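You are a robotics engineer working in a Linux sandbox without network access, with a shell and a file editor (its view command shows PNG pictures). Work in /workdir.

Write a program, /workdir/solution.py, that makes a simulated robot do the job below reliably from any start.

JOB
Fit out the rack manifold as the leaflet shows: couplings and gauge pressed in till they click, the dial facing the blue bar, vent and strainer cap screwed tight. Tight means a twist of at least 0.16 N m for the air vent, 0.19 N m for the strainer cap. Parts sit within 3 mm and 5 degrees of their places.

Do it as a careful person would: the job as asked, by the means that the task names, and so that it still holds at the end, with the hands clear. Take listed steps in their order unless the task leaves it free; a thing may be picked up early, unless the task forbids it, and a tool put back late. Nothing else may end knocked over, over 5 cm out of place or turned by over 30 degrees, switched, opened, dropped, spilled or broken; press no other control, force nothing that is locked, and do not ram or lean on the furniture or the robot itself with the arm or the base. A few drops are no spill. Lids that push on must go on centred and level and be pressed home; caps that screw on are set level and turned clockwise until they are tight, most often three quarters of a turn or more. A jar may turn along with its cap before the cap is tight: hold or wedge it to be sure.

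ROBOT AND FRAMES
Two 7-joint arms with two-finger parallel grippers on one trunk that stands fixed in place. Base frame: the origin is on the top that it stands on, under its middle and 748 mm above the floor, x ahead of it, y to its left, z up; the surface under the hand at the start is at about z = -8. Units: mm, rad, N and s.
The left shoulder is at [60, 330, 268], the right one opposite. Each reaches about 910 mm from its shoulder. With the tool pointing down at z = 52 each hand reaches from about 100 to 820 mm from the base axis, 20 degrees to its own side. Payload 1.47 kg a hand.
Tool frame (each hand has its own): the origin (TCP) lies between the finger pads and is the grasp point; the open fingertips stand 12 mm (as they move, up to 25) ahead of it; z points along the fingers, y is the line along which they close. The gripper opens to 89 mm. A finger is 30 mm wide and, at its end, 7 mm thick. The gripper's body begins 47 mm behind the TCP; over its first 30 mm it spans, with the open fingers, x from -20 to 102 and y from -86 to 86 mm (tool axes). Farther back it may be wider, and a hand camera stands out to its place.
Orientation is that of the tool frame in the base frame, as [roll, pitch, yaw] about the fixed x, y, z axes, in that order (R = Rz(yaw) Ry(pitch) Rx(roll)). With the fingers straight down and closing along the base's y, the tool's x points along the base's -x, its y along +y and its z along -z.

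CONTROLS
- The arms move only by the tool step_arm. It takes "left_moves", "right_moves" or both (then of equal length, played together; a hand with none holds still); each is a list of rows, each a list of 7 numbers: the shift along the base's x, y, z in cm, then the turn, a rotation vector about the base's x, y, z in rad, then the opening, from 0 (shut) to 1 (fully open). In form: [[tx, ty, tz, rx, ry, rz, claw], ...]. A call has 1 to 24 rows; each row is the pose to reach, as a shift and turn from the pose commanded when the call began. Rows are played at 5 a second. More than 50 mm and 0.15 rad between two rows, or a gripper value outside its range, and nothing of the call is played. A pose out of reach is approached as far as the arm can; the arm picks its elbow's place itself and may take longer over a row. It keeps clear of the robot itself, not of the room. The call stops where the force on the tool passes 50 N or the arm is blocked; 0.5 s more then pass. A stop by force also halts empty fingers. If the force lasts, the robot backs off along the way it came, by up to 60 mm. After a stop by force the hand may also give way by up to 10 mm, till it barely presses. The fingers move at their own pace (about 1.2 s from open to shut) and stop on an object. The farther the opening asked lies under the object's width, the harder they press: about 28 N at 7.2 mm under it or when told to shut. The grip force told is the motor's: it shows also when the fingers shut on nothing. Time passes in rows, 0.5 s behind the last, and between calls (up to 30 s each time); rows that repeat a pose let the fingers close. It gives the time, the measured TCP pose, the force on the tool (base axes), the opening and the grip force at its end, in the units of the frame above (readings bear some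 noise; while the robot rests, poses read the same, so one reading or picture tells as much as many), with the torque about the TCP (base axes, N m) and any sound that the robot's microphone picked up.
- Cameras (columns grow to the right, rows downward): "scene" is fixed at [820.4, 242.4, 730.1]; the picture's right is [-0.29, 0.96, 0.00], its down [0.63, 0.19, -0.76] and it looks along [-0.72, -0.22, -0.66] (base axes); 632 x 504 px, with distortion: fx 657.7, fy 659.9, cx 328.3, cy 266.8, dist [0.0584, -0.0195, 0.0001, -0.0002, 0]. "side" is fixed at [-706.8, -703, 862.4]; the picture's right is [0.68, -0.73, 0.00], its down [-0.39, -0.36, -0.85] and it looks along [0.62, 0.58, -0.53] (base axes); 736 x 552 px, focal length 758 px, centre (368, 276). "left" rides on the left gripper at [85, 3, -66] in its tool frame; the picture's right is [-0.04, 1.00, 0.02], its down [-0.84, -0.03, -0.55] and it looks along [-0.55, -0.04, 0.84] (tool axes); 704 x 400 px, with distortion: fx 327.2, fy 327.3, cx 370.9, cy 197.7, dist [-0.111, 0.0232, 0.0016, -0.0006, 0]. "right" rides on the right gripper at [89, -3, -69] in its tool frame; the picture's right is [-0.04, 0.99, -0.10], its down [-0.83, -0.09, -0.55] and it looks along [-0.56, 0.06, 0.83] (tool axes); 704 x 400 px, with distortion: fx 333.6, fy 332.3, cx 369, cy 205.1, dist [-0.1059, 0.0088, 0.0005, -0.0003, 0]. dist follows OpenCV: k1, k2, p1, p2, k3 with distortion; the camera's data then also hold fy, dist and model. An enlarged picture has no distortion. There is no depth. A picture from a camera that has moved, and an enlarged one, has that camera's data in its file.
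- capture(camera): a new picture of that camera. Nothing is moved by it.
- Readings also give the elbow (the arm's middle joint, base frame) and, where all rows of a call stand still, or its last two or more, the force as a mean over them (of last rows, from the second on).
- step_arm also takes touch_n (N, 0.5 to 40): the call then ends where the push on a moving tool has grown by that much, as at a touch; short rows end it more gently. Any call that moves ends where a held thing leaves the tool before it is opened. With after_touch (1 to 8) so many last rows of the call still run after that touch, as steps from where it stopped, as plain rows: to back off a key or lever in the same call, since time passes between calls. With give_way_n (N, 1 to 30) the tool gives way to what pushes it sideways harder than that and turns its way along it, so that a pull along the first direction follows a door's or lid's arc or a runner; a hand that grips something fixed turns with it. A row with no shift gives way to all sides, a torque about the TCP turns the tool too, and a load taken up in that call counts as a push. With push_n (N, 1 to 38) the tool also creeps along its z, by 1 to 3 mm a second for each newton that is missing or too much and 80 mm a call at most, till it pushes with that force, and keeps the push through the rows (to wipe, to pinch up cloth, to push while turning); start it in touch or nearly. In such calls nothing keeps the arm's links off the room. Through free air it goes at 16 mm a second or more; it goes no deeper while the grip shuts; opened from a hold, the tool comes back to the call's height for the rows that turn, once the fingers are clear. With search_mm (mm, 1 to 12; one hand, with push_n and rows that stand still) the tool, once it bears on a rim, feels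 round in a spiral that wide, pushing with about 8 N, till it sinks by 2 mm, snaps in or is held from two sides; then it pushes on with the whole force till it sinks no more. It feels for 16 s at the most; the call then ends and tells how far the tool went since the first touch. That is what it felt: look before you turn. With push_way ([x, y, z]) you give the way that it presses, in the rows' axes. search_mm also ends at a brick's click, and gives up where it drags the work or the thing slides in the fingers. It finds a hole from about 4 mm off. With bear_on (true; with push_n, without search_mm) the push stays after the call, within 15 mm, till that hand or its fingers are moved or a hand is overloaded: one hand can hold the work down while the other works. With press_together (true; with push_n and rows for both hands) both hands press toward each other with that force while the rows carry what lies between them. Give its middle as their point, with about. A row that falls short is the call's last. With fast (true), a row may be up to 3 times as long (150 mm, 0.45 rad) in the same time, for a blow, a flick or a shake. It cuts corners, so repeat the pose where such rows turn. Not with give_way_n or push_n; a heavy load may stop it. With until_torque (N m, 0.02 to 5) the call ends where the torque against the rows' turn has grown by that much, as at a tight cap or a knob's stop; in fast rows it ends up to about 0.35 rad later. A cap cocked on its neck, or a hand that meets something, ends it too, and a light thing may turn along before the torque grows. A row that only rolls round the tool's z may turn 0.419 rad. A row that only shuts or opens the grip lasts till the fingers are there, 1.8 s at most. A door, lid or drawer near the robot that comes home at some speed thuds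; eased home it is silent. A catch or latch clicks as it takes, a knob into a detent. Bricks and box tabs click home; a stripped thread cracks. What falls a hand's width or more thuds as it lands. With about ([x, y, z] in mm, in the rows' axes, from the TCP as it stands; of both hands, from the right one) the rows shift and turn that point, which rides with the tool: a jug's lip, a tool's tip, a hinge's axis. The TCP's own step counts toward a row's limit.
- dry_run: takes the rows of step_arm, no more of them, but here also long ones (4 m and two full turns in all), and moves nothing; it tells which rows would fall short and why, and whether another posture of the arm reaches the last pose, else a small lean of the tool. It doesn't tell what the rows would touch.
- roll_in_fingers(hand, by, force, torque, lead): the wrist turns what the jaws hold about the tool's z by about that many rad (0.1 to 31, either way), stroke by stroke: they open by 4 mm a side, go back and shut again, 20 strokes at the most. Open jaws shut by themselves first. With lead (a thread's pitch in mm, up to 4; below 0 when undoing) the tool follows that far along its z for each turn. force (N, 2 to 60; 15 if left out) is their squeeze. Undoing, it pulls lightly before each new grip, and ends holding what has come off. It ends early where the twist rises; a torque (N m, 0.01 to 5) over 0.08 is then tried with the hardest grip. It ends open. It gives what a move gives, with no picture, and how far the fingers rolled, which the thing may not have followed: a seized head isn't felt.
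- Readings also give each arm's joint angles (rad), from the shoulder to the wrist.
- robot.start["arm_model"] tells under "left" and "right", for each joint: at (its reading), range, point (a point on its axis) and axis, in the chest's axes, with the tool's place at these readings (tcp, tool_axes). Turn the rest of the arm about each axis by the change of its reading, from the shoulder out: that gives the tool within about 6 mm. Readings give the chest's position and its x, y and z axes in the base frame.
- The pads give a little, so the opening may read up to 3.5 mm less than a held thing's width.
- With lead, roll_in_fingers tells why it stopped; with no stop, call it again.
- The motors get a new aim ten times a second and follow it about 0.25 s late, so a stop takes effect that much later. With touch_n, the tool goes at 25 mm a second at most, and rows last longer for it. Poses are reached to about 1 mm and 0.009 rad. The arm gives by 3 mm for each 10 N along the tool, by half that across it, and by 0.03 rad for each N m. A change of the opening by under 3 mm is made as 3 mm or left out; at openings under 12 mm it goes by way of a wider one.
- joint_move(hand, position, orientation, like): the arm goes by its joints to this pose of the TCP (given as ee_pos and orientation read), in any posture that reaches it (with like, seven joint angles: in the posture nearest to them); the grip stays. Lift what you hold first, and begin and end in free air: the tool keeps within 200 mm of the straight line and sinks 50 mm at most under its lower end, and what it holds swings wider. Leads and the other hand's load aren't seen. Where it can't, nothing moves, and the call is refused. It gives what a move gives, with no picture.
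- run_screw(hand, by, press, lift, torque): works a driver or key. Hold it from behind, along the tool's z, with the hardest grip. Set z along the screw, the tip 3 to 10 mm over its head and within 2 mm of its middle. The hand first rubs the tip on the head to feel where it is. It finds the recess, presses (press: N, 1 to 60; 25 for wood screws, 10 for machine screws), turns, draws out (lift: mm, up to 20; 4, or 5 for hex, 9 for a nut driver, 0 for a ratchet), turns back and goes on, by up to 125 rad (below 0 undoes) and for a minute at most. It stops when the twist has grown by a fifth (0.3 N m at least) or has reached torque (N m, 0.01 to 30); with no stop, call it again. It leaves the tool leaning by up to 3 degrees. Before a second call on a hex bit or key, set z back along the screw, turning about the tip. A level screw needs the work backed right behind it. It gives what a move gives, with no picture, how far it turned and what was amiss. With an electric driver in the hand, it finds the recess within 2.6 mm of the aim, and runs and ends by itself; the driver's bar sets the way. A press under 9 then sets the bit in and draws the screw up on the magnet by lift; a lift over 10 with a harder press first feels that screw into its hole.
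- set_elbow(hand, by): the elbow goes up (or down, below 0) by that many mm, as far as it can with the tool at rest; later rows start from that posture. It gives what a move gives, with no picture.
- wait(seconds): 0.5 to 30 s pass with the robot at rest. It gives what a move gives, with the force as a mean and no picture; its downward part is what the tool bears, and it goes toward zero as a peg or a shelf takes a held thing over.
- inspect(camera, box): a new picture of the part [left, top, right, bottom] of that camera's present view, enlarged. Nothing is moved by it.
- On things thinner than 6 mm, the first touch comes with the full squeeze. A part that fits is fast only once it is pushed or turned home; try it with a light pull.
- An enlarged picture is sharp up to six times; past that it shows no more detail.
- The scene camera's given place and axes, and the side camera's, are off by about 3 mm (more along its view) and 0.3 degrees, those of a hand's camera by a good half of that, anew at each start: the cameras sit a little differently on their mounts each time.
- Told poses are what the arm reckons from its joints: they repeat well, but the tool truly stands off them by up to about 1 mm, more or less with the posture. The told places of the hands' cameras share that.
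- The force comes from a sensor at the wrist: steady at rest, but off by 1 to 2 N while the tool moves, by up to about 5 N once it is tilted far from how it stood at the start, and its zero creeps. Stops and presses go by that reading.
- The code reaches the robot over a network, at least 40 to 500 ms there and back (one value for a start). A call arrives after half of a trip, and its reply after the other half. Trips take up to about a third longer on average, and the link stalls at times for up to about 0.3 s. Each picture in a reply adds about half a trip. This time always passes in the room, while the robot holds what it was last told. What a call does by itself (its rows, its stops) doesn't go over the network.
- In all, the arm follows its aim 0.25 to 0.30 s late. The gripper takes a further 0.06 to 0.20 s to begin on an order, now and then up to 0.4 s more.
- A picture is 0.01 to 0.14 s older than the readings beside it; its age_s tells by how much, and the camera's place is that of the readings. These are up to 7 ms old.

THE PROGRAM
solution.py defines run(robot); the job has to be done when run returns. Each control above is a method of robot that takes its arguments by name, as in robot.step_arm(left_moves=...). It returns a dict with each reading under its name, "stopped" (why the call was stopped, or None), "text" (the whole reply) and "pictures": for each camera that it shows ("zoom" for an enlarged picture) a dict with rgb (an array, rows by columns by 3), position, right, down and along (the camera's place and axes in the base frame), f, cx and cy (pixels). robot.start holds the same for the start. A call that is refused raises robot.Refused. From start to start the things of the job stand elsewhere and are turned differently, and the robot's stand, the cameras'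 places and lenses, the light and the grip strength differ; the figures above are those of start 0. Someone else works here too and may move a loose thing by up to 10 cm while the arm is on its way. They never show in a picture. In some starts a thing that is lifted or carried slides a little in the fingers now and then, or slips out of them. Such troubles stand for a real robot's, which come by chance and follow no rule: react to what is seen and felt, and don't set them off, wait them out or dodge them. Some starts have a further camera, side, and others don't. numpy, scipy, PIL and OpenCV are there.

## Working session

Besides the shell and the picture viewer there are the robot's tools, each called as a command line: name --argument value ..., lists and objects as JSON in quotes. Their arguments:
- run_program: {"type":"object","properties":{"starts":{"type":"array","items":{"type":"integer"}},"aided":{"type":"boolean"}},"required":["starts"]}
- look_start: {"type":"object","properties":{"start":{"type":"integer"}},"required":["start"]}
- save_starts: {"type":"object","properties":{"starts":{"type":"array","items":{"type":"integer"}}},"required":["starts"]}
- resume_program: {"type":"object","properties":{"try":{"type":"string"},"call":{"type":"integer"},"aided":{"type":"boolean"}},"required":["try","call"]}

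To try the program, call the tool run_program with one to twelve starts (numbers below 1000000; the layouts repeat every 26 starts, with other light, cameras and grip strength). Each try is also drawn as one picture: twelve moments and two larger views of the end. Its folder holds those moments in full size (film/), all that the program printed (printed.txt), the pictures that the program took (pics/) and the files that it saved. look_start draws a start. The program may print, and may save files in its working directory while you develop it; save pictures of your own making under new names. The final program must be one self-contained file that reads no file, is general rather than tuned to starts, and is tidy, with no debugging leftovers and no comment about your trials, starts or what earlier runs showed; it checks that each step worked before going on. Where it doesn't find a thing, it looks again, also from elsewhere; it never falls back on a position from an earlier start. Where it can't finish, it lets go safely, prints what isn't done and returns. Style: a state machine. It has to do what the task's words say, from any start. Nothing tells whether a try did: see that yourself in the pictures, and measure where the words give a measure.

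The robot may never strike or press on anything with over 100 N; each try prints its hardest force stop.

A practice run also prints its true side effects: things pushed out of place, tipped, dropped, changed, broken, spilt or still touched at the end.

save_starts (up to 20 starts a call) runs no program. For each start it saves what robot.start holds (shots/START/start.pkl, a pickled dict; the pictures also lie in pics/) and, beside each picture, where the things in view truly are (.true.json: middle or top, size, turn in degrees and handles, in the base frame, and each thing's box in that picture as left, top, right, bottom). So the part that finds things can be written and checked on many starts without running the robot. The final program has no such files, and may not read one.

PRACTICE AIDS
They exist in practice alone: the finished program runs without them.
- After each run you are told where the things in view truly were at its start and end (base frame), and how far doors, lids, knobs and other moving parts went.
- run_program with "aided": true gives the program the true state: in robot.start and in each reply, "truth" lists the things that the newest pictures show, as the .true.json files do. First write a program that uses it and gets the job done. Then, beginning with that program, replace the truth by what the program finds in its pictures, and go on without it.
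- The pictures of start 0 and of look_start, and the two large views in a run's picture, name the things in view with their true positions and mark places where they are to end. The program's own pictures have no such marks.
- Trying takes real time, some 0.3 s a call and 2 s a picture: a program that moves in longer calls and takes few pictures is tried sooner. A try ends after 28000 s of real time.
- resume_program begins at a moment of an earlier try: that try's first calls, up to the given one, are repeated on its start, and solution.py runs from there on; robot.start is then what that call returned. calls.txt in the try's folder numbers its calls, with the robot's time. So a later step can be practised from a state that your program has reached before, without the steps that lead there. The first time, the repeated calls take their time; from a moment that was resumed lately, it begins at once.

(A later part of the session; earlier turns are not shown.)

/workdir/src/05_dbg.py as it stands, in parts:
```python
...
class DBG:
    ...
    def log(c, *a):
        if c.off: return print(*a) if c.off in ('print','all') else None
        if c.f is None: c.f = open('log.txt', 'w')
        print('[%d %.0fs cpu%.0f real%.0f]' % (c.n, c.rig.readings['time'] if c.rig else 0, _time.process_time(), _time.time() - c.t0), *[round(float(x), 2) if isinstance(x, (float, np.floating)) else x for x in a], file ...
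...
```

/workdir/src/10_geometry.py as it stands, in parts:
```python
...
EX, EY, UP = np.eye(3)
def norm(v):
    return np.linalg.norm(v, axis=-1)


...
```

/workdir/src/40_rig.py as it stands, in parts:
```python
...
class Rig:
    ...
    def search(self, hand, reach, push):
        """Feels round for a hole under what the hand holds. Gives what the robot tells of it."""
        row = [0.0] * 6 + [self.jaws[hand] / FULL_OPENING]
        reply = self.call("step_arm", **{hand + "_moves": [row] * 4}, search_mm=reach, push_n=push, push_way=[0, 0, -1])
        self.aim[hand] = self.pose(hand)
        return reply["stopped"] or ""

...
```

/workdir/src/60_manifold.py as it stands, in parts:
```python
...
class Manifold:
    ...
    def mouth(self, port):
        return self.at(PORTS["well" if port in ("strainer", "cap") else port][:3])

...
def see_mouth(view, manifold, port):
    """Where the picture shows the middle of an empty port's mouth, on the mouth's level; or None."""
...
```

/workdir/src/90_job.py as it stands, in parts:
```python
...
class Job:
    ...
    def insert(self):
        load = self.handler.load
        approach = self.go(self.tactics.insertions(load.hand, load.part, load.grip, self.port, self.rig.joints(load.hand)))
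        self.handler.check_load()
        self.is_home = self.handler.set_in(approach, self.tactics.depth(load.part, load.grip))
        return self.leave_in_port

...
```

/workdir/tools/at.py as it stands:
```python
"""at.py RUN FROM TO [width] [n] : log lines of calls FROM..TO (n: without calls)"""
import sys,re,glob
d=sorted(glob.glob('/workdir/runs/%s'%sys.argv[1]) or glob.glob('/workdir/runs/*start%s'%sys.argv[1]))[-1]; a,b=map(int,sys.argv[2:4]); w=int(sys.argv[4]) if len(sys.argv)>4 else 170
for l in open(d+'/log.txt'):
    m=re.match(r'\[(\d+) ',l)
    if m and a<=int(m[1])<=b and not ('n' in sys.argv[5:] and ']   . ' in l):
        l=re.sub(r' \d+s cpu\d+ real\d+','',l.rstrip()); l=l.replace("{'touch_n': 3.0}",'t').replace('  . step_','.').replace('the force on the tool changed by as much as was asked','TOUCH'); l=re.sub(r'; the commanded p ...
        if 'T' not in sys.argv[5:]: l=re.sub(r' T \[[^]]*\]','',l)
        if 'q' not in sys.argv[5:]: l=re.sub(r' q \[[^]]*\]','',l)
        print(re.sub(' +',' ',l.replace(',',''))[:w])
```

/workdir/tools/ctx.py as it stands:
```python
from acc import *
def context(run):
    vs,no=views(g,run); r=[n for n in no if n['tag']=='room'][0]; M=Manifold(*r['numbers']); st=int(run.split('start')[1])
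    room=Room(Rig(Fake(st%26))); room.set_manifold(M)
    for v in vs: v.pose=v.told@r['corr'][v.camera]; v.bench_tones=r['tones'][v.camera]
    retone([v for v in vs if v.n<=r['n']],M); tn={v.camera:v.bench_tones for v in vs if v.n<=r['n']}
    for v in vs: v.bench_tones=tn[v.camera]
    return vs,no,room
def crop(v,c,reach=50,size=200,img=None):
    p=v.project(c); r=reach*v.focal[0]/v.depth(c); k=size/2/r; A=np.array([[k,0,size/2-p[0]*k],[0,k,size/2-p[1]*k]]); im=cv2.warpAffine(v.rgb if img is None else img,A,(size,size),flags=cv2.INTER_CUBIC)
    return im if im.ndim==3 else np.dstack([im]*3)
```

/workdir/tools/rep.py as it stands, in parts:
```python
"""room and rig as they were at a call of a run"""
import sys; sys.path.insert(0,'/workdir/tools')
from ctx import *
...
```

```bash
cd /workdir; sed -n 75,411p src/65_parts.py
```

```text
    def coloured_solids(self, spare=0.0):
        """Its solids, each with its colour, or with None where that varies."""
        ends = spare / self.scale
        solids = [(Drum(self.at(low - ends), self.at(high + ends), radius * self.scale + spare), colour)
                  for low, high, radius, colour in self.kind.sections]
        if self.kind.head:
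            place, radius, thickness = self.kind.head
            half = (thickness / 2 * self.scale + spare) * self.pose[:3, 0]
            solids.append((Drum(self.at(place) - half, self.at(place) + half, radius * self.scale + spare), "grey"))
        return solids

    def solids(self, spare=0.0):
        return [solid for solid, _ in self.coloured_solids(spare)]

    def balls(self):
        """Balls (x, y, z, radius) that roughly fill it."""
        kind = self.kind
        radius = min(kind.girth, kind.length / 2) - 1
        if kind.head or kind.girth > kind.length / 2:
            middle, reach = kind.head[:2] if kind.head else (kind.length / 2, kind.girth)
            ring = (reach - radius) * np.array([level(angle) for angle in around(8)])
            balls = [(*offset, radius) for offset in (ring[:, ::-1] if kind.head else ring) + middle * UP]
        else:
            balls = [(0, 0, along, radius) for along in np.linspace(21, kind.length - radius - 1, 4)]
        if kind.length > 30:
            balls += [(0, 0, 6, 5), (0, 0, 21, 8)]
        balls = np.array(balls) * self.scale
        return np.c_[carry(self.pose, balls[:, :3]), balls[:, 3]]

    def collides_with(self, part):
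        balls = part.balls()
        return clearance(self.solids(), balls[:, :3], balls[:, 3]) < -4


def resting(kind, scale, rest, place, angle, along):
    """A part at rest on the bench, with its point `along` straight above `place`."""
    if rest == "standing":
        return Part(kind, scale, pose_of(turn(angle * UP), place))
    foot = place + scale * (kind.girth * UP - along * level(angle))
    return Part(kind, scale, pose_of(axes_from(level(angle), UP), foot))


class Patch:
    """A square of a picture around a place, in which parts are drawn and compared with what it shows."""

    def __init__(self, view, cover, centre, reach, pitch):
        self.view, self.pitch, self.bench = view, pitch, cover.bench
        self.step = pitch * view.focal[0] / view.depth(centre)
        half = int(reach / pitch)
        self.corner = view.project(centre) - half * self.step
        self.pixels = self.corner + self.step * np.indices((2 * half + 1,) * 2).T
        self.rays = view.rays(self.pixels)
        column, row = np.moveaxis(np.clip(self.pixels.round(), 0, view.size - 1).astype(int), -1, 0)
        inside = ((self.pixels >= 0) & (self.pixels <= view.size - 1)).all(-1)
        self.cover = np.where(inside, cover.depth[row, column], 0)
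        self.explained = {name: mask[row, column] for name, mask in cover.explains.items()}
        self.shown = {}

    def colour(self, name):
        if name not in self.shown:
            self.shown[name] = sample(self.view.colours[name], self.pixels) / 255
        return self.shown[name]

    def draw(self, part):
        """The part's depth at each point of the patch, and where it shows each of its colours.

        Steel does not show its own colour where it mirrors the bench, nor does brass close above the bench.
        """
        solids, colours = zip(*part.coloured_solids())
        depths = np.array([solid.hit(self.view.eye, self.rays) for solid in solids])
        depth = depths.min(0)
        drawn = {}
        for solid, colour, mask in zip(solids, colours, np.isfinite(depths) & (depths == depth)):
            if colour in ("grey", "brass"):
                points = self.view.eye + self.rays[mask] * depth[mask, None]
                high_brass = (colour == "brass") & (points[:, 2] > self.bench + 55)
                mask[mask] = high_brass | (solid.mirror(points, self.rays[mask])[:, 2] > 0)
            if colour:
                drawn[colour] = mask | drawn.get(colour, False)
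        return depth, drawn

    def gain(self, part):
        """The area (square mm) that only the part explains, less the area where it is contradicted."""
        depth, drawn = self.draw(part)
        total = 0.0
        for name, mask in drawn.items():
            votes = np.minimum(2 * self.colour(name) - 1, np.where(self.explained[name], 0.15, 1))
            total += votes[mask & (depth < self.cover)].sum() * (0.3 if name == "any" else 1)
        return total * self.pitch ** 2

    def judge(self, part):
        """The share of the part that is in view, how well its colours match, and how much clutter surrounds it."""
        depth, drawn = self.draw(part)
        seen, body = depth < self.cover, np.isfinite(depth)
        matches = [self.colour(name)[mask & seen].mean() + 0.2 * (name == "grey") for name, mask in drawn.items()
                   if (mask & seen).sum() > (0.5 if name == "any" else 0.12) * seen.sum()]
        away = ndimage.distance_transform_edt(~body) * self.pitch - 1.5 * self.pitch / self.step
        ring = (away > 1) & (away < 7)
        free = ring & np.isinf(self.cover)
        clutter = self.colour("any")[free].sum() / max(free.sum(), 0.5 * ring.sum(), 1)
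        return seen.sum() / max(body.sum(), 1), min(matches, default=0.0), clutter

    def misfit(self, part):
        """A function that tells, for poses near the part's, how the picture differs from the part's drawing."""
        depth, drawn = self.draw(part)
        body = np.isfinite(depth)
        if not body.any():
            return lambda pose: []
        away, nearest = ndimage.distance_transform_edt(~body, return_indices=True)
        depth = depth[tuple(nearest)]
        coloured = np.any(list(drawn.values()), 0)[tuple(nearest)]
        weight = ramp(ndimage.gaussian_filter(coloured * 1.0, 1.4), 0.75, 1)
        used = (away < 5) & (weight > 0) & ~ndimage.binary_dilation(self.cover < depth, iterations=2)
        anchors = carry(inverse(part.pose), self.view.eye + self.rays[used] * depth[used, None])
        layers = []
        for name, mask in drawn.items():
            mask, zone = (body, mask[tuple(nearest)]) if name == "any" else (mask, True)
            layers.append((ndimage.gaussian_filter(self.colour(name), 1.4),
                           ndimage.gaussian_filter(mask * 1.0, np.hypot(1.4, 0.6 / self.step))[used],
                           (weight * zone * (mask | ~self.explained[name]))[used]))

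        def differences(pose):
            places = (self.view.project(carry(pose, anchors)) - self.corner) / self.step
            return np.concatenate([(sample(shown, places) - wanted) * share for shown, wanted, share in layers])

        return differences


class Outline:
    """The outline of a part as it is drawn in a patch, and the edges that the picture shows across it."""
    STEPS = np.linspace(-4.5, 4.5, 37)  # mm

    def __init__(self, patch, part):
        self.view, self.grain = patch.view, patch.pitch / patch.step
        depth = patch.draw(part)[0]
        body = np.isfinite(depth)
        rim = body & ~ndimage.binary_erosion(body) & (depth < ndimage.minimum_filter(patch.cover, 5))
        soft = ndimage.gaussian_filter(body * 1.0, 1.5)
        self.out = -unit(np.stack(np.gradient(soft)[::-1], -1)[rim])
        self.pixels = patch.pixels[rim] + 0.45 * patch.step * self.out
        self.anchors = carry(inverse(part.pose), self.view.eye + patch.rays[rim] * depth[rim, None])
        self.drawn_at = patch.pixels[rim]
        across = self.pixels[:, None] + self.out[:, None] * self.STEPS[:, None] / self.grain
        reach = max(0.6, 0.3 / self.grain) * self.out[:, None]
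        inner, outer = (np.stack([sample(layer, across + side * reach) for layer in self.view.layers], -1)
                        for side in (-1, 1))
        self.edges = norm(outer - inner) / (norm(outer + inner) / 2 + 150)

    def moved(self, pose):
        """How far outward each point of the outline goes as the part takes a pose."""
        return ((self.view.project(carry(pose, self.anchors)) - self.drawn_at) * self.out).sum(-1) * self.grain

    def near_edges(self, pose, reach):
        return self.edges * np.exp(-0.5 * ((self.STEPS - self.moved(pose)[:, None]) / reach) ** 2)

    def misfit(self, pose, reach):
        """A function that tells, for poses near the given one, how far the outline is from the edges within reach."""
        near = self.near_edges(pose, reach)
        places, trust = near ** 4 @ self.STEPS / ((near ** 4).sum(1) + 1e-12), ramp(near.max(1), 0.01, 0.06)
        return lambda pose: 0.5 * trust * reach * np.arctan((self.moved(pose) - places) / reach)


def fit_part(part, sights, move, doubt, pitches=(2.2, 1.2)):
    """The part moved to where pictures show first its colours, then its outline.

    `move` makes a pose of numbers, each good to about `doubt`.
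    """
    def settle(start, misfits):
        def differences(numbers):
            pose = move(part, numbers * doubt)
            return np.concatenate([misfit(pose) for misfit in misfits] + [0.3 * numbers])

        numbers = least_squares(differences, start, ftol=1e-3, xtol=1e-3, max_nfev=10).x
        return numbers, part.placed(move(part, numbers * doubt))

    numbers, found = np.zeros(len(doubt)), part
    for pitch in pitches:
        numbers, found = settle(numbers, [patch_for(view, cover, found, pitch).misfit(found) for view, cover in sights])
    patches = [patch_for(view, cover, found, 0.7) for view, cover in sights]
    colours, outlines = [patch.misfit(found) for patch in patches], [Outline(patch, found) for patch in patches]
    for reach in (1.6, 1.2, 0.8):
        numbers, found = settle(numbers, colours + [outline.misfit(found.pose, reach) for outline in outlines])
    return found


def slide_on_bench(part, numbers):
    return shifted(turned(part.pose, numbers[2] * UP, part.centre), [*numbers[:2], 0])


def fit_on_bench(part, sights):
    doubt = np.array([5, 5, 0.3 if part.rest == "lying" or part.kind.head else 0])
    return fit_part(part, sights, slide_on_bench, doubt)


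def tumble(part, numbers):
    return shifted(turned(part.pose, part.pose[:3, :3] @ numbers[3:], part.centre), numbers[:3])


def patch_for(view, cover, part, pitch):
    slant = norm(part.centre - view.eye) / view.depth(part.centre)
    reach = 1.1 * slant * part.scale * np.hypot(part.kind.length / 2, part.kind.girth)
    return Patch(view, cover, part.centre, reach + 8 + 4 * pitch, pitch)


def blots(view, cover, colour, area, bench):
    """The middles (pixels) of the unexplained blots of a colour that are very roughly of an area."""
    mask = ((view.colours[colour] > 127) & ~cover.explains[colour]).astype(np.uint8)
    # Holes and shadows are dark too, but narrow.
    radius, least = (int(7 * view.focal[0] / (view.eye[2] - bench)), 0.4) if colour == "dark" else (1, 0.15)
    _, _, stats, centres = cv2.connectedComponentsWithStats(cv2.morphologyEx(mask, cv2.MORPH_OPEN, disc(radius)))
    places = view.on_level(centres, bench)
    shares = stats[:, 4] * (view.depth(places) / view.focal[0]) ** 2 / area
    return centres[(shares > least) & (shares < 4) & (norm(places) < 1100)]


def spot_parts(view, cover, kind, scale, bench):
    """Guesses at parts of a kind: for each blot of its colour, the best pose for each way to rest."""
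    marks, high = [(*kind.mark, kind.rests)], kind.sections[0][1]
    if kind.head:
        marks.append(("grey", kind.head[0], 2 * kind.head[1] * kind.head[2], ["standing"]))
    for colour, along, area, rests in marks:
        for pixel in blots(view, cover, colour, area, bench):
            patch = Patch(view, cover, view.on_level(pixel, bench + 15), 75, 2.5)
            if (patch.colour("any") * np.isinf(patch.cover)).mean() > 0.45:
                continue
            for rest in rests:
                angles = around(18) if rest == "lying" else around(6) / 2 if kind.head else [0]
                heights = [kind.girth] if rest == "lying" else [along] if kind.head else [along, high]
                places = [view.on_level(pixel, bench + height * scale) - height * scale * UP for height in heights]
                best = max((resting(kind, scale, rest, place, angle, along) for angle in angles for place in places),
                           key=patch.gain)
                if patch.gain(best) > (300 if colour in ("grey", "dark") else 0):
                    yield best


def confirm_part(view, cover, part, fixtures):
    """The part fitted to a picture, or None if the picture does not bear it out."""
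    grain = view.depth(part.centre) / view.focal[0]
    part = fit_on_bench(part, [(view, cover)])
    patch = patch_for(view, cover, part, 1.0)
    (in_view, match, clutter), gain, balls = patch.judge(part), patch.gain(part), part.balls()
    overlap = -clearance(fixtures, balls[:, :3], balls[:, 3])
    part.doubt = grain / max(in_view * unit(view.eye - part.centre)[2], 0.1) ** 2
    part.marks = in_view, match, clutter, gain, overlap  #DBG
    if DBG.off == "all": print("      ", view.n, part.kind.name, part.rest, part.centre, np.array(part.marks))  #DBG
    plain = in_view > 0.45 and match > 0.55 and clutter < 0.3 and gain > {CAP: 400, GAUGE: 250}.get(part.kind, 100)
    return part if plain and overlap < 2 + 1.5 * grain else None


def support(part, sights):
    """How well the pictures (each a view and its cover) bear a part out: the sum of their gains, and its match."""
    gains, matches = [], []
    for view, cover in sights:
        if view.shows(part.centre):
            patch = patch_for(view, cover, part, 1.5)
            in_view, match, _ = patch.judge(part)
            gains.append(patch.gain(part))
            matches += [match] if in_view > 0.6 else []
    return sum(gains), np.mean(matches) if matches else None


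def locate_part(kind, scale, sights, place):
    """The part, in whatever pose, that best explains pictures from several sides of a place; or None."""
    colour, along, area = kind.mark
    spots = place + np.reshape([lattice([-50, -50], [50, 50], 3, height) for height in range(0, 120, 3)], (-1, 3))
    votes = 0
    for view, cover in sights:
        fresh = np.float32(view.colours[colour]) * np.where(cover.explains[colour], 0.3, 1)
        blur = 0.28 * np.sqrt(area) * view.focal[0] / view.depth(place)
        votes = votes + sample(cv2.GaussianBlur(fresh, (0, 0), blur), view.project(spots))
    if votes.max() < 35 * len(sights):
        return None
    spot = spots[(votes >= 0.9 * votes.max()) & (norm(spots - spots[votes.argmax()]) < 25)].mean(0)
    patches = [Patch(view, cover, spot, 1.2 * kind.length + 15, 3.0) for view, cover in sights]
    guesses = [Part(kind, scale, pose_of(axes_from(way, UP) @ turn(roll * UP), spot - along * scale * way))
               for way in all_around(90) for roll in around(6 if kind.head else 1) / 2]
    guesses.sort(key=lambda guess: -sum(patch.gain(guess) for patch in patches))
    doubt, fits = np.array([5, 5, 5, 0.3, 0.3, 0.3 if kind.head else 0]), []
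    while guesses:
        fits.append(fit_part(guesses[0], sights, tumble, doubt, (3.0, 2.2, 1.2)))
        guesses = [guess for guess in guesses if guess.pose[:3, 2] @ guesses[0].pose[:3, 2] < 0.8]
    part = fit_part(max(fits, key=lambda fit: likeness(fit, sights)), sights, tumble, doubt, (1.2,))
    part.is_askew = True
    return part


def likeness(part, sights):
    """A part's gain in the pictures, weighted by the share of its outline at which they show an edge."""
    outlines = [Outline(patch_for(view, cover, part, 0.7), part) for view, cover in sights]
    edges = np.concatenate([outline.near_edges(part.pose, 0.8).max(1) / (outline.edges.max(1) + 0.02)
                            for outline in outlines])
    return support(part, sights)[0] * edges.sum() / max(len(edges), 1)


def is_reversed(cap, sights):
    """Whether pictures show the cap's dark hollow at its top rather than at its foot."""
    low, high, radius, _ = cap.kind.sections[0]
    spokes = np.array([share * level(angle) for angle in around(24) for share in (0.25, 0.5, 0.65, 0.75)])
    faces = np.array([cap.at(along) + radius * cap.scale * spokes @ cap.pose[:3, :3].T for along in (low, high)])
    votes = 0.0
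    for view, cover in sights:
        facing, pixels = unit(view.eye - cap.centre) @ cap.pose[:3, 2], view.project(faces)
        if (sample(np.minimum(cover.depth, 1000), pixels) > view.depth(faces))[int(facing > 0)].all():
            light = np.log(sample(view.grey, pixels) + 6)
            darkness = np.percentile(light, 85) - np.percentile(light[int(facing > 0)], 25)
            if DBG.off == "all": print("    ", np.array([facing, darkness]), end="")  #DBG
            votes += facing ** 3 * (darkness - 1.2 + 0.85 * abs(cap.pose[2, 2]))
    return votes > 0


def slip_seen(view, cover, part, tool):
    """How far a hand's camera sees a part off its place between the pads."""
    across = unit(np.cross(tool[:3, 1], part.centre - view.eye))

    def slide(held, numbers):
        return shifted(held.pose, numbers[0] * across)

    patch = Patch(view, cover, part.centre, 70, 1.5)
    if patch.judge(part)[0] < 0.3:
        return 0.0
    found = max((part.placed(slide(part, [shift])) for shift in range(-16, 17, 4)),
                key=lambda guess: patch.gain(guess) - 4 * norm(guess.centre - part.centre))
    sights = [(view, cover)]
    found = max(part, fit_part(found, sights, slide, np.array([3.0]), (1.2, 0.6)), key=lambda fit: likeness(fit, sights))
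    return (found.centre - part.centre) @ across


def dial_marks(view, gauge):
    """The share of the gauge's face toward a camera that is taken up by fine dark marks."""
    place, radius, thickness = gauge.kind.head
    side = np.sign((view.eye - gauge.at(place)) @ gauge.pose[:3, 0])
    grid = lattice([-radius, -radius], [radius, radius], 0.3, side * thickness / 2)
    face = view.flat(view.grey, gauge.at(place) + gauge.scale * grid[..., ::-1] @ gauge.pose[:3, :3].T)
    face = np.log(cv2.GaussianBlur(face, (0, 0), 0.8) + 10)
    marks = cv2.morphologyEx(face, cv2.MORPH_BLACKHAT, disc(5)) > 0.2
    return marks[norm(grid[..., :2]) < 0.75 * radius].mean()
```

```bash
cd /workdir; rm -f view/*; cat > /tmp/a.py <<'E'
import sys; sys.path.insert(0,'/workdir/tools')
from ctx import *
vs,no,room=context('045_start246'); m=room.manifold.mouth('vent')
ims=[]
for v in vs:
    if v.n in (475,478,484,486,493,495): 
        im=crop(v,m+20*UP,55,330); cv2.putText(im,str(v.n),(3,14),0,.5,(255,255,0),1); ims.append(im); print(v.n,see_mouth(v,room.manifold,'vent'),m)
cv2.imwrite('view/a.png',np.vstack([np.hstack(ims[:3]),np.hstack(ims[3:6])])[...,::-1])
E
python3 /tmp/a.py; grep '^\[480 ' runs/045_start246/log.txt | head -1 | cut -c1-600
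```

```text
475 None [ 315.79 -289.47   55.54]
478 [ 313.87 -291.86   55.54] [ 315.79 -289.47   55.54]
484 [ 315.81 -289.62   55.54] [ 315.79 -289.47   55.54]
486 [ 312.19 -290.55   55.54] [ 315.79 -289.47   55.54]
493 None [ 315.79 -289.47   55.54]
495 None [ 315.79 -289.47   55.54]
[480 1055s cpu154 real1263]   . step_ l {'search_mm': 4, 'push_n': 8, 'push_way': [0, 0, -1]} [350.2, -271.5, 104.0] F [-0.5, 0.2, -0.1] T [0.0, -0.06, 0.05] w 14.4 0.0 q [ 0.27  1.11  0.99  1.38 -0.05  0.93 -1.56] stopped in row 4 (left hand): the held thing left the tool; the commanded pose is now the measured one {'the left tool went since the first touch': [17.3, 4.0, -0.1]}
```

View /workdir/view/a.png

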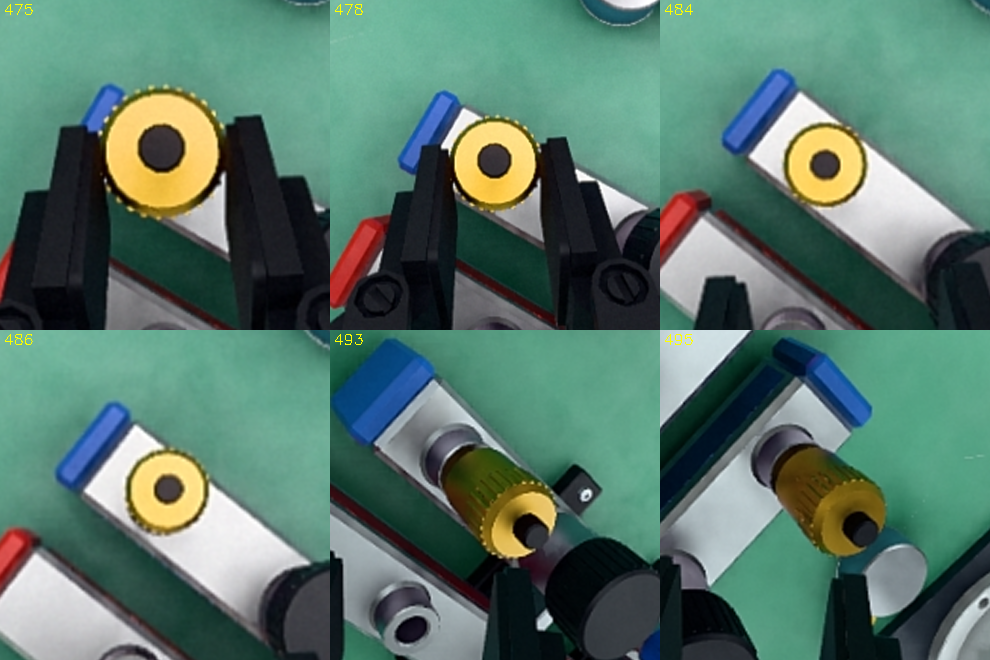

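```bash
cd /workdir; python3 tools/at.py 246 482 1000 150 n | grep -v 'ODD\|SINK\|PUSH\|STATE' | head -40; echo; python3 tools/at.py 251 60 900 150 n | grep -v 'ODD\|SINK\|PUSH\|STATE\|TIGHTEN\|STROKE\|ENTERED\|BENCH\|PRESS\| SET ' | head -120
```

```text
[508] CREDIBLE 0.57 0.79 -3.32
[512] posture off [ 0.42 -0. -0.4 0.01 -0.02 -0.01 0.01] [-0.63 -0.03 0.07 1.43 0.12 1.47 -0.25]
[534] CREDIBLE -0.07 0.0 -10.65
[564] CREDIBLE 0.41 0.75 -3.54
[616] CREDIBLE 0.68 0.78 -26.54
[619] SETBACK Setback the air vent was not found
[626] posture off [ 0.38 0.01 -0.38 -0.01 0.01 0. -0. ] [-0.53 0.02 0.06 1.64 -0.25 1.24 0.45]
[646] CREDIBLE 0.55 0.78 -3.15
[674] CREDIBLE 0.35 0.74 -4.27
[704] CREDIBLE 0.46 0.77 -3.8
[757] CREDIBLE 0.25 0.59 -17.67
[760] SETBACK Setback the air vent was not found
[767] posture off [ 0.38 -0. -0.39 0. 0.01 -0. -0.01] [-0.53 0.02 0.06 1.64 -0.24 1.24 0.45]
[787] CREDIBLE 0.55 0.78 -3.38
[815] CREDIBLE 0.32 0.77 -4.13
[830] posture off [ 0.36 -0. -0.37 0. 0. 0. -0. ] [-0.7 0. 0.1 1.66 0.2 1.24 -0.4 ]
[850] CREDIBLE 0.71 0.78 -1.72
[850] PLAN gauge [ 182.68 -279.35 4.19] lying left gauge cost 2.99 z [-0.94 0.16 -0.3 ] x [-0.34 -0.45 0.82] open 62.35
[853] TRUE gauge [ 182.67 -280.51 4.19]
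[857] BENCH error -0.62
[859] TAKE miss [ 0.08 -0.1 0.48] width 45.1 45.35
[863] HELD slip -9.1 gauge [ 373.33 -249.96 154.53]
[863] SETBACK Setback the gauge sits 9 mm off in the fingers
[872] TRUE gauge [416.4 76.89 4.19]
[872] PLAN gauge [416.4 76.89 4.19] lying left gauge cost 2.36 z [-0.94 0. -0.34] x [-0.34 0. 0.94] open 62.35
[874] TRUE gauge [416.23 76.58 4.19]
[878] BENCH error -0.54
[880] TAKE miss [ 0.29 -0.56 0.72] width 44.8 45.35
[881] SETBACK Setback the left arm was stopped on its way
[895] CREDIBLE 5.96 1.19 -20.77
[895] STRAY gauge [417.02 77.35 3.56] [ 0.22 -0.97 0.03] True [0.98] 0.63
[895] PLAN gauge [417.05 77.41 4.19] lying left gauge cost 2.46 z [-0.94 0. -0.34] x [-0.34 0. 0.94] open 62.35
[898] TRUE gauge [417.08 76.93 4.19]
[902] BENCH error -0.46
[904] TAKE miss [-0.5 0.59 0.79] width 44.8 45.35
[906] SETBACK Setback the left arm was stopped: stopped: the held thing left the tool 
[919] posture off [ 0.4 -0. -0.39 -0. -0.01 0.01 0.01] [-0.97 -0.03 -0.01 1.89 -0.43 1.6 1.14]
[928] CREDIBLE 5.86 1.18 -20.67
[928] STRAY gauge [ 430.77 -309.78 2.83] [0.42 0.91 0.02] True [0.93] 1.36
[928] PLAN gauge [ 430.7 -309.82 4.19] lying right gauge cost 3.18 z [-0.94 -0.16 -0.3 ] x [-0.34 0.45 0.82] open 62.35

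[60] LEVEL error left [ 80. -140. 15.59] 0.36
[61] manifold [ 289.56 -300.39 -9.31 -89.49 109.37] {'left': array([ 0.47 -1.29 -0.57]) 'right': array([-1.17 0.73 0.72]) 'scene': array([-0.19 -0.32 
[61] HEMMED strainer cap [ 164.58 -354.72 3.66] [inf inf]
[61] HEMMED blue coupling [ 360.04 -280.86 2.62] [6.44 5.91]
[61] PLAN red coupling [431.9 -61.11 2.62] lying right red 1 cost 2.63 z [-0.94 0. -0.34] x [ 0.34 0. -0.94] open 40.85
[64] posture off [ 0.41 -0. -0.41 0. -0.01 0. 0. ] [-0.41 -0.02 0.08 1.81 -0.03 1.3 0.78]
[72] TRUE red coupling [431.5 -60.74 2.61]
[78] SETBACK Misplaced the right jaws read 12 mm instead of 24 mm
[92] CREDIBLE 1.56 0.91 -22.08
[92] STRAY red coupling [448.4 8.24 1.13] [ 0.44 -0.9 -0.01] True [0.92] 1.48
[92] PLAN red coupling [448.37 8.29 2.61] lying left red 1 cost 2.65 z [-0.94 0. -0.34] x [-0.34 0. 0.94] open 40.84
[102] TRUE red coupling [449.12 6.89 2.61]
[108] TAKE miss [ 0.26 -0.36 0.6 ] width 23.3 23.84
[111] HELD slip 0.0 red coupling [ 321.47 -190.47 149.11]
[114] HELD slip -1.2 red coupling [ 321.16 -190.83 94.08]
[148] PLAN red coupling [176.43 -15.74 2.61] lying left red 2 cost 3.85 z [-0.82 0. -0.57] x [ 0.57 0. -0.82] open 40.85
[151] UNSEEN
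[151] TRUE red coupling [176.43 -15.74 2.61]
[151] SETBACK Misplaced the red coupling is not where it was
[151] PLAN red coupling [191.36 -1.12 2.61] lying left red 2 cost 3.65 z [-0.82 0. -0.57] x [-0.57 0. 0.82] open 40.84
[154] TRUE red coupling [192.09 -1.76 2.61]
[160] TAKE miss [0.31 0.08 1.23] width 24.1 23.84
[164] HELD slip -0.7 red coupling [ 321.74 -246.05 149.19]
[167] HELD slip -0.5 red coupling [ 320.78 -244.94 93.55]
[196] PLAN red coupling [ 376.2 -191.01 2.61] lying left None cost 7.14 z [-0.94 -0.34 0. ] x [-0.34 0.94 0. ] open 75.98
[200] TRUE red coupling [ 377.08 -189.35 2.61]
[204] TAKE miss [-0.19 -0.45 -0.63] width 58.8 58.98
[214] TRUE red coupling [ 422.6 -100.84 2.61]
[214] PLAN red coupling [ 422.6 -100.84 2.61] lying left red 3 cost 3.51 z [-0.94 0. -0.34] x [ 0.34 0. -0.94] open 40.85
[219] TRUE red coupling [423.68 -99.71 2.61]
[225] TAKE miss [ 0.25 -0.48 0.78] width 23.3 23.85
[230] HELD slip 0.0 red coupling [ 322.84 -299.68 149.5 ]
[233] HELD slip 0.0 red coupling [ 322.05 -300.83 94.46]
[267] PLAN blue coupling [426.16 135.63 2.62] lying left blue 1 cost 2.67 z [-0.82 0. -0.57] x [-0.57 0. 0.82] open 40.85
[270] TRUE blue coupling [426.79 134.77 2.61]
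[276] TAKE miss [0.72 0.02 0.69] width 23.7 23.85
[279] HELD slip -1.2 blue coupling [ 255.58 -191.69 149.62]
[282] HELD slip -1.7 blue coupling [ 256.1 -192.03 94.58]
[315] PLAN blue coupling [ 362.27 -279.45 2.62] lying left blue 2 cost 6.56 z [-0.69 -0.15 -0.71] x [ 0.69 0.15 -0.71] open 31.85
[319] TRUE blue coupling [ 360.02 -280.35 2.62]
[323] SETBACK Misplaced the left hand met something on its way down
[341] CREDIBLE 1.47 0.96 -21.88
[341] STRAY blue coupling [ 360.56 -280.5 0.95] [ 0.35 0.94 -0.01] True [0.9] 1.67
[341] PLAN blue coupling [ 360.68 -280.59 2.61] lying right blue 2 cost 7.4 z [-0.69 -0.15 -0.71] x [ 0.69 0.15 -0.71] open 31.84
[349] TRUE blue coupling [ 361.21 -279.54 2.61]
[354] SETBACK Misplaced the right hand met something on its way down
[375] CREDIBLE 1.47 0.96 -22.19
[375] STRAY blue coupling [ 360.83 -280.66 1.26] [ 0.34 0.94 -0.01] True [0.94] 1.36
[375] PLAN blue coupling [ 219.52 -128.23 2.61] lying left None cost 6.58 z [-0.94 0. 0.34] x [-0.34 0. -0.94] open 40.85
[379] TRUE blue coupling [ 218.37 -128.82 2.61]
[383] TAKE miss [ 0.37 -0.03 -0.51] width 23.7 23.85
[392] TRUE blue coupling [ 99.54 -137.91 2.61]
[392] PLAN blue coupling [ 99.54 -137.91 2.61] lying left blue 2 cost 2.99 z [-0.82 0. -0.57] x [ 0.57 0. -0.82] open 40.85
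[394] TRUE blue coupling [ 102.22 -137.44 2.61]
[400] TAKE miss [-0.65 0.1 0.98] width 22.9 23.85
[402] SETBACK Setback the left arm was stopped: stopped: the held thing left the tool 
[422] CREDIBLE 1.69 0.96 -22.35
[422] STRAY blue coupling [ 171.93 -112.67 1.67] [ 0.96 -0.26 -0.02] True [0.95] 0.94
[422] PLAN blue coupling [ 171.97 -112.67 2.61] lying left blue 2 cost 5.19 z [-1. 0. 0.] x [ 0. -0. 1.] open 40.84
[430] TRUE blue coupling [ 173.13 -112.36 2.61]
[436] TAKE miss [-0.1 -0.17 -0.03] width 22.9 23.84
[440] HELD slip 0.0 blue coupling [ 257.43 -245.61 149.23]
[443] HELD slip 0.0 blue coupling [ 256.04 -245.7 94.63]
[478] PLAN blue coupling [ 360.83 -280.61 2.61] lying right blue 3 cost 9.14 z [-0.8 -0.18 -0.57] x [-0.56 -0.13 0.82] open 31.84
[485] TRUE blue coupling [ 360.4 -279.31 2.61]
[490] SETBACK Misplaced the right hand met something on its way down
[514] CREDIBLE 1.48 0.96 -22.32
[514] STRAY blue coupling [ 360.67 -280.66 1.46] [ 0.34 0.94 -0.02] True [0.94] 1.15
[514] PLAN blue coupling [ 360.79 -280.69 2.61] lying left None cost 9.79 z [-0.98 -0.16 -0.06] x [ 0.17 -0.94 -0.31] open 66.95
[518] TRUE blue coupling [ 359.73 -280.82 2.61]
[522] TAKE miss [-0.02 0.27 0.11] width 60.7 58.95
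[531] TRUE blue coupling [ 420. -100. 2.61]
[531] PLAN blue coupling [ 475.42 -114.87 2.61] lying right blue 3 cost 3.04 z [-0.71 0. -0.71] x [ 0.71 0. -0.71] open 40.84
[540] TRUE blue coupling [ 475.96 -113.83 2.61]
[546] TAKE miss [-1.33 0.07 1.44] width 23.7 23.84
[550] HELD slip 0.6 blue coupling [ 256.76 -300.88 149.39]
[553] HELD slip 0.0 blue coupling [ 256.96 -300.27 94.09]
[591] PLAN strainer [ 153.97 -577.7 16.51] standing right strainer cost 4.9 z [ 0. 0. -1.] x [ 0.38 -0.92 0. ] open 26.85
[599] TRUE strainer [ 154.45 -577.75 16.51]
[603] TAKE miss [-0.08 -0.2 0.11] width 9.6 9.85
[606] HELD slip -1.6 strainer [ 257.27 -375.35 137.7 ]
[609] HELD slip -1.2 strainer [ 257.93 -374.61 113.4 ]
[629] SEATED -1.33
[630] PLAN strainer cap [ 163.78 -355.07 3.66] standing left None cost 13.24 z [-0.31 -0.06 -0.95] x [ 0.93 0.18 -0.31] open 62.3
[638] TRUE strainer cap [ 165.39 -353.62 3.66]
[642] TAKE miss [-0.14 0.23 -0.25] width 45.1 45.3
[653] TRUE strainer cap [ 420.46 -101.69 3.66]
[653] PLAN strainer cap [ 420.46 -101.69 3.66] standing right cap cost 3.28 z [ 0. 0. -1.] x [0.38 0.92 0. ] open 62.3
[661] posture off [-0.39 -0. 0.38 -0. 0.02 0. -0.02] [ 0.54 -0.03 0.02 2.33 0. 0.83 -0.61]
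[663] TRUE strainer cap [ 419.88 -102.03 3.66]
[667] TAKE miss [-0.15 0.08 0.09] width 44.8 45.3
[670] HELD slip 0.7 strainer cap [ 257.11 -375.05 160.96]
[673] HELD slip 0.4 strainer cap [ 257.5 -374.85 100.26]
[706] SCREWED 17.4 0.29
[708] PLAN air vent [611.6 112.47 5.02] lying left None cost 10.46 z [-0.95 0.28 0.09] x [-0.3 -0.91 -0.3 ] open 71.68
[715] UNSEEN
[715] TRUE air vent [611.6 112.47 5.02]
[732] SETBACK Misplaced the air vent is not where it was
[760] CREDIBLE 0.94 0.98 -24.95
[760] STRAY air vent [ 71.51 -468.59 2.61] [ 0.41 0.91 -0.03] True [0.9] 2.45
[760] PLAN air vent [ 71.44 -469.04 5.02] lying right None cost 7.66 z [-0.82 0. 0.57] x [-0.57 0. -0.82] open 45.44
[763] TRUE air vent [ 70.42 -472.3 5.02]
[767] TAKE miss [-0.01 -0.23 -0.08] width 28.5 28.44
[768] SETBACK Setback the right arm was stopped on its way
[787] posture off [ 0.36 -0.01 -0.36 0.01 -0.01 -0.01 0.01] [-1.5 -0.02 0.2 1.47 0.1 1.6 -0.61]
[791] CREDIBLE 0.88 0.99 -24.93
[791] STRAY air vent [ 127.24 -373.74 2.74] [-0.16 -0.99 0.01] True [0.89] 2.31
[791] SETBACK Misplaced no hand can get at the air vent
[810] posture off [ 0.35 -0.01 -0.35 0.01 -0.01 -0. 0.01] [-1.49 -0.02 0.19 1.47 0.1 1.61 -0.61]
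[814] CREDIBLE 0.88 0.99 -24.94
[814] STRAY air vent [ 127.24 -373.83 2.78] [-0.16 -0.99 0.01] True [0.9] 2.27
[814] SETBACK Misplaced no hand can get at the air vent
[837] CREDIBLE 0.87 0.98 -24.76
[837] STRAY air vent [ 126.93 -373.75 2.59] [-0.15 -0.99 0.01] True [0.88] 2.47
[837] PLAN air vent [ 127.38 -373.79 5.02] lying right None cost 17.19 z [-0.37 0.23 -0.9 ] x [ 0.88 0.4 -0.26] open 45.44
[840] TRUE air vent [ 128.1 -374.37 5.02]
[844] TAKE miss [ 0.29 0.56 -0.76] width 24.1 28.44
[845] SETBACK Setback the right arm was stopped on its way
[867] CREDIBLE 0.88 0.98 -25.6
[867] STRAY air vent [ 125.01 -382.62 3.39] [-0.04 -1. 0.01] True [0.94] 1.66
```

```bash
cd /workdir; for x in "246 880 882" "251 767 770" "251 844 846" "252 329 331" "251 75 78" "251 320 323" "251 350 354" "251 486 490"; do set -- $x; echo "-- $x"; python3 tools/at.py 045_start$1 $2 $3 200 | grep -v STATE; done; grep -c 'stopped on its way' runs/04*/log.txt | grep -v ':0'
```

```text
-- 246 880 882
[880] . l [421.4 56.7 21.6] F [-0.5 0.0 0.2] w 44.8 27.9
[880] TAKE miss [ 0.29 -0.56 0.72] width 44.8 45.35
[881] . l [420.2 56.5 85.0] F [-0.3 0.6 -0.3] w 33.3 0.0 5: the held thing left the tool 
[881] SETBACK Setback the left arm was stopped on its way
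[882] . joint l [442.6 110.7 219.9] F [-0.2 0.3 0.2] w 33.3 0.1
-- 251 767 770
[767] . r [71.8 -469.6 21.6] F [0.3 -0.2 0.6] w 28.5 28.3
[767] TAKE miss [-0.01 -0.23 -0.08] width 28.5 28.44
[768] . r [71.2 -469.7 91.8] F [0.6 0.1 0.1] w 15.9 0.0 5: the held thing left the tool 
[768] SETBACK Setback the right arm was stopped on its way
[769] . joint r [95.5 -510.5 221.2] F [0.5 -0.4 1.1] w 15.9 0.1
-- 251 844 846
[844] . r [125.5 -407.2 21.5] F [1.2 -1.0 5.1] w 24.1 16.7
[844] TAKE miss [ 0.29 0.56 -0.76] width 24.1 28.44
[845] . r [119.6 -430.7 54.4] F [1.5 -0.8 0.4] w 15.2 0.0 4: the held thing left the tool 
[845] SETBACK Setback the right arm was stopped on its way
[846] . joint r [177.6 -398.0 189.5] F [1.0 -0.7 1.0] w 15.2 0.0
-- 252 329 331
[329] . r [382.6 83.7 60.3] F [-0.2 -0.3 0.2] w 9.2 27.9
[329] TAKE miss [-0.01 0.46 -0.09] width 9.2 9.34
[330] . r [382.0 83.9 119.5] F [-0.2 -0.2 0.5] w 0.0 22.4 5: the held thing left the tool 
[330] SETBACK Setback the right arm was stopped on its way
[331] . joint r [403.4 61.4 227.5] F [0.3 -0.1 0.2] w 0.0 23.0
-- 251 75 78
[75] . r t [450.8 -69.2 22.5] F [0.7 -0.2 0.6] w 40.7 0.0
[76] . r t [451.1 -69.1 18.6] F [0.4 -0.1 1.0] w 40.7 0.4 7: TOUCH 
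[76] BENCH error 0.17
[77] . r t [450.5 -69.2 20.5] F [0.0 -0.1 0.4] w 40.7 0.1
[78] . r [451.0 -68.4 20.4] F [0.1 -0.1 0.7] w 11.8 0.1
[78] SETBACK Misplaced the right jaws read 12 mm instead of 24 mm
-- 251 320 323
[320] . l [374.9 -254.8 95.2] F [-0.1 0.1 0.5] w 31.8 0.1
[321] . l t [375.9 -254.0 40.3] F [2.7 0.9 1.4] w 31.4 0.1
[322] . l t [376.1 -254.4 36.1] F [1.6 1.0 -0.2] w 31.4 0.1 4: TOUCH 
[323] . l t [375.5 -255.1 36.1] F [1.6 0.6 -0.5] w 31.4 0.2 4: TOUCH 
[323] SETBACK Misplaced the left hand met something on its way down
-- 251 350 354
[350] . r [375.3 -253.1 95.6] F [-0.8 -0.1 1.2] w 31.8 0.0
[351] . r t [375.6 -253.8 44.4] F [0.1 0.5 1.1] w 31.4 0.0 13: TOUCH 
[352] . r t [375.5 -252.9 40.5] F [0.7 -0.6 1.1] w 31.4 0.1 5: TOUCH 
[353] . r t [375.3 -253.5 40.6] F [1.4 0.7 0.9] w 31.4 0.1
[354] . r t [375.5 -253.2 38.7] F [0.8 -0.3 0.5] w 31.4 0.0 2: TOUCH 
[354] SETBACK Misplaced the right hand met something on its way down
-- 251 486 490
[486] . r [375.6 -257.9 95.9] F [-0.2 -0.1 0.7] w 31.8 0.1
[487] . r t [375.8 -256.4 44.9] F [0.7 0.2 0.7] w 31.4 0.1 13: TOUCH 
[488] . r t [375.7 -257.1 41.7] F [1.2 -0.2 1.2] w 31.4 0.0 5: TOUCH 
[489] . r t [376.1 -257.1 40.7] F [0.6 0.0 1.2] w 31.4 0.0
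[490] . r t [376.0 -257.3 40.0] F [1.3 0.1 1.3] w 31.4 0.1 3: TOUCH 
[490] SETBACK Misplaced the right hand met something on its way down
runs/040_start219/log.txt:1
runs/042_start222/log.txt:1
runs/043_start231/log.txt:2
runs/044_start240/log.txt:1
runs/044_start242/log.txt:2
runs/044_start243/log.txt:2
runs/045_start246/log.txt:1
runs/045_start251/log.txt:2
runs/045_start252/log.txt:1
```

```bash
cd /workdir; cat tools/slips.py | head -30; for d in runs/03[0-9]* runs/04*; do n=$(grep -c '^\[[^]]*\]   \. .*held thing left' $d/log.txt 2>/dev/null); g=$(grep -c 'no hand can get at' $d/log.txt 2>/dev/null); nd=$(grep -h 'Not done' $d/printed.txt 2>/dev/null | head -2 | tr '\n' ' '); [ "$n$g" != "00" -o -n "$nd" ] && echo "$(basename $d) drops $n noget $g $nd"; done | cut -c1-150 | tail -50
```

```text
import glob,re,numpy as np,sys
for d in sorted(glob.glob('/workdir/runs/%s*'%(sys.argv[1] if sys.argv[1:] else '0'))):
    try: L=open(d+'/log.txt').read().split('\n')
    except: continue
    k=0; path=None
    for l in L:
        m=re.match(r'\[(\d+) (\d+)s.*?\]   \. (\S+) ([lr]) .*?\[([^]]*)\] F ',l)
        if m: p=np.array(m[5].split(','),float); t=int(m[2]); n=int(m[1])
        if 'TAKE miss' in l: k+=1; path=[p]; t0=t; n0=n
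        elif m and path is not None:
            path.append(p)
            if 'left the tool' in l: print(d[14:],'take',k,'call',n,'+%d calls'%(n-n0),'+%ds'%(t-t0),'way %.0f'%np.linalg.norm(np.diff(path,axis=0),axis=1).sum(),'at',p,'from',path[0]); path=None
030_start14 drops 0 noget 0 Not done: red 1 (the left arm fell short of its pose) Not done: red 2 (not reached) 
030_start5 drops 3 noget 0 Not done: strainer (the strainer sits 5 mm off in the fingers) Not done: cap (not reached) 
033_start1 drops 0 noget 0 Not done: red 1 (not reached) Not done: red 2 (not reached) 
033_start17 drops 0 noget 0 Not done: red 1 (not reached) Not done: red 2 (not reached) 
033_start24 drops 0 noget 0 Not done: red 1 (not reached) Not done: red 2 (not reached) 
034_start160 drops 1 noget 0 
035_start183 drops 1 noget 0 Not done: gauge (the gauge did not click home) 
036_start190 drops 1 noget 0 
036_start191 drops 2 noget 0 
037_start192 drops 1 noget 0 Not done: red 1 (not reached) Not done: red 2 (dropped) 
037_start193 drops 0 noget 0 Not done: red 1 (dropped) Not done: red 2 (dropped) 
037_start194 drops 0 noget 0 Not done: red 1 (dropped) Not done: red 2 (dropped) 
038_start195 drops 1 noget 0 Not done: red 1 (not reached) Not done: red 2 (not reached) 
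038_start196 drops 1 noget 0 Not done: red 1 (dropped) Not done: red 2 (dropped) 
038_start197 drops 2 noget 0 Not done: red 1 (dropped) Not done: red 2 (not reached) 
039_start195 drops 0 noget 0 Not done: red 1 (not reached) Not done: red 2 (not reached) 
039_start197 drops 0 noget 0 Not done: red 1 (not reached) Not done: red 2 (not reached) 
040_start219 drops 1 noget 0 
040_start220 drops 1 noget 9 Not done: vent (no hand can get at the air vent) 
042_start222 drops 1 noget 0 
043_start226 drops 4 noget 0 
043_start228 drops 1 noget 0 
043_start231 drops 2 noget 0 
044_start235 drops 2 noget 0 
044_start239 drops 2 noget 0 Not done: vent (the air vent was not found) 
044_start240 drops 2 noget 0 
044_start242 drops 2 noget 0 
044_start243 drops 2 noget 0 
045_start246 drops 4 noget 0 Not done: vent (the air vent was not found) 
045_start251 drops 4 noget 2 Not done: vent (the air vent has moved) 
045_start252 drops 2 noget 0 
```

```bash
cd /workdir; cat > tools/drops.py <<'E'
import glob,re,numpy as np,sys
np.set_printoptions(precision=0,suppress=True)
for d in sorted(sum([glob.glob('/workdir/runs/%s*'%a) for a in sys.argv[1:]],[])):
    try: L=open(d+'/log.txt').read().split('\n')
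    except: continue
    k=0; path=None; pend=None
    for l in L:
        m=re.match(r'\[(\d+) (\d+)s.*?\]   \. (\S+) ([lr]) .*?\[([^]]*)\] F ',l.replace("[0, 0, -1]",""))
        if m: p=np.array(m[5].split(','),float); t=int(m[2]); n=int(m[1])
        q=re.search(r'PLAN (.*?) \[',l)
        if q: kind=q[1]
        if 'TAKE miss' in l: k+=1; path=[p]; t0=t; n0=n
        elif m and path is not None:
            path.append(p)
            if 'left the tool' in l:
                if pend is not None: print()
                print(d[14:],kind,'take',k,'call',n,m[3],'+%d calls'%(n-n0),'+%ds'%(t-t0),'at',p,end=' '); path=None; pend=p
        q=re.search(r'STRAY .*? \[(.*?)\]',l)
        if q and pend is not None: c=np.array(q[1].split(),float); print('->',c,'went %.0f'%np.linalg.norm((c-pend)[:2])); pend=None
    if pend is not None: print('-> ?')
E
python3 tools/drops.py 04
```

```text
040_start219 air vent take 11 call 511 step_ +1 calls +2s at [ 414. -359.  106.] -> [ 483. -418.   13.] went 91
040_start220 air vent take 9 call 480 step_ +9 calls +26s at [ 295. -281.  101.] -> [650. 376.  33.] went 747
042_start222 red coupling take 4 call 227 step_ +1 calls +2s at [ 408. -223.   93.] -> [ 399. -208.    6.] went 18
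043_start226 red coupling take 2 call 148 joint +2 calls +4s at [317. 356. 105.] -> [362. 424.   6.] went 81
043_start226 blue coupling take 6 call 321 step_ +7 calls +24s at [ 135. -125.   51.] -> [ 166. -164.    5.] went 50
043_start226 blue coupling take 7 call 362 joint +2 calls +4s at [ 198. -141.  106.] -> [ 210. -138.    6.] went 12
043_start226 strainer take 10 call 469 joint +2 calls +3s at [363. 147. 151.] -> [366.  79.   7.] went 69
043_start228 red coupling take 4 call 189 joint +2 calls +4s at [298. -56.  98.] -> [306. -81.  10.] went 26
043_start231 air vent take 9 call 482 step_ +1 calls +2s at [ 415. -273.   96.] -> [ 425. -283.    6.] went 14
043_start231 gauge take 11 call 579 step_ +1 calls +2s at [ 346. -625.   93.] -> [ 349. -597.    4.] went 29
044_start235 blue coupling take 6 call 272 joint +2 calls +5s at [ 304. -130.  158.] -> [ 363. -125.    1.] went 58
044_start235 gauge take 14 call 702 joint +2 calls +4s at [449. -62. 171.] -> [ 458. -248.    3.] went 186
044_start239 blue coupling take 6 call 306 joint +3 calls +10s at [151. -14.  82.] -> [94. 18.  2.] went 65
044_start239 air vent take 10 call 485 joint +2 calls +5s at [ 267. -553.  114.] -> ?
044_start240 red coupling take 1 call 76 step_ +1 calls +2s at [ 730. -106.   89.] -> [756. -77.   4.] went 38
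044_start240 red coupling take 4 call 204 step_ +5 calls +11s at [443. 258.  25.] -> [528. 171.   4.] went 121
044_start242 red coupling take 4 call 204 step_ +1 calls +2s at [305.  -9.  89.] -> [302. -20.   3.] went 12
044_start242 blue coupling take 9 call 410 step_ +1 calls +2s at [228. -24.  90.] -> [233. -26.   2.] went 6
044_start243 air vent take 9 call 412 step_ +5 calls +18s at [ 409. -573.   82.] -> [ 490. -530.   10.] went 92
044_start243 air vent take 10 call 434 step_ +1 calls +2s at [ 484. -533.   95.] -> [ 453. -748.   10.] went 218
045_start246 blue coupling take 6 call 299 joint +3 calls +6s at [210. -87. 155.] -> [91. 82.  4.] went 206
045_start246 air vent take 10 call 480 step_ +9 calls +39s at [ 350. -272.  104.] 
045_start246 gauge take 12 call 881 step_ +1 calls +2s at [420.  56.  85.] -> [417.  77.   4.] went 21
045_start246 gauge take 13 call 906 joint +2 calls +4s at [ 445. -124.  153.] -> [ 431. -310.    3.] went 186
045_start251 blue coupling take 7 call 402 joint +2 calls +4s at [ 149. -122.  115.] -> [ 172. -113.    2.] went 25
045_start251 blue coupling take 9 call 525 step_ +3 calls +9s at [431. -96.  42.] -> [  72. -469.    3.] went 517
045_start251 air vent take 14 call 768 step_ +1 calls +2s at [  71. -470.   92.] -> [ 127. -374.    3.] went 111
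045_start251 air vent take 15 call 845 step_ +1 calls +2s at [ 120. -431.   54.] -> [ 125. -383.    3.] went 48
045_start252 strainer take 7 call 330 step_ +1 calls +2s at [382.  84. 120.] -> [360.  79.   7.] went 23
045_start252 air vent take 10 call 475 joint +2 calls +4s at [170.  78. 108.] -> [219.  67.  11.] went 50
```

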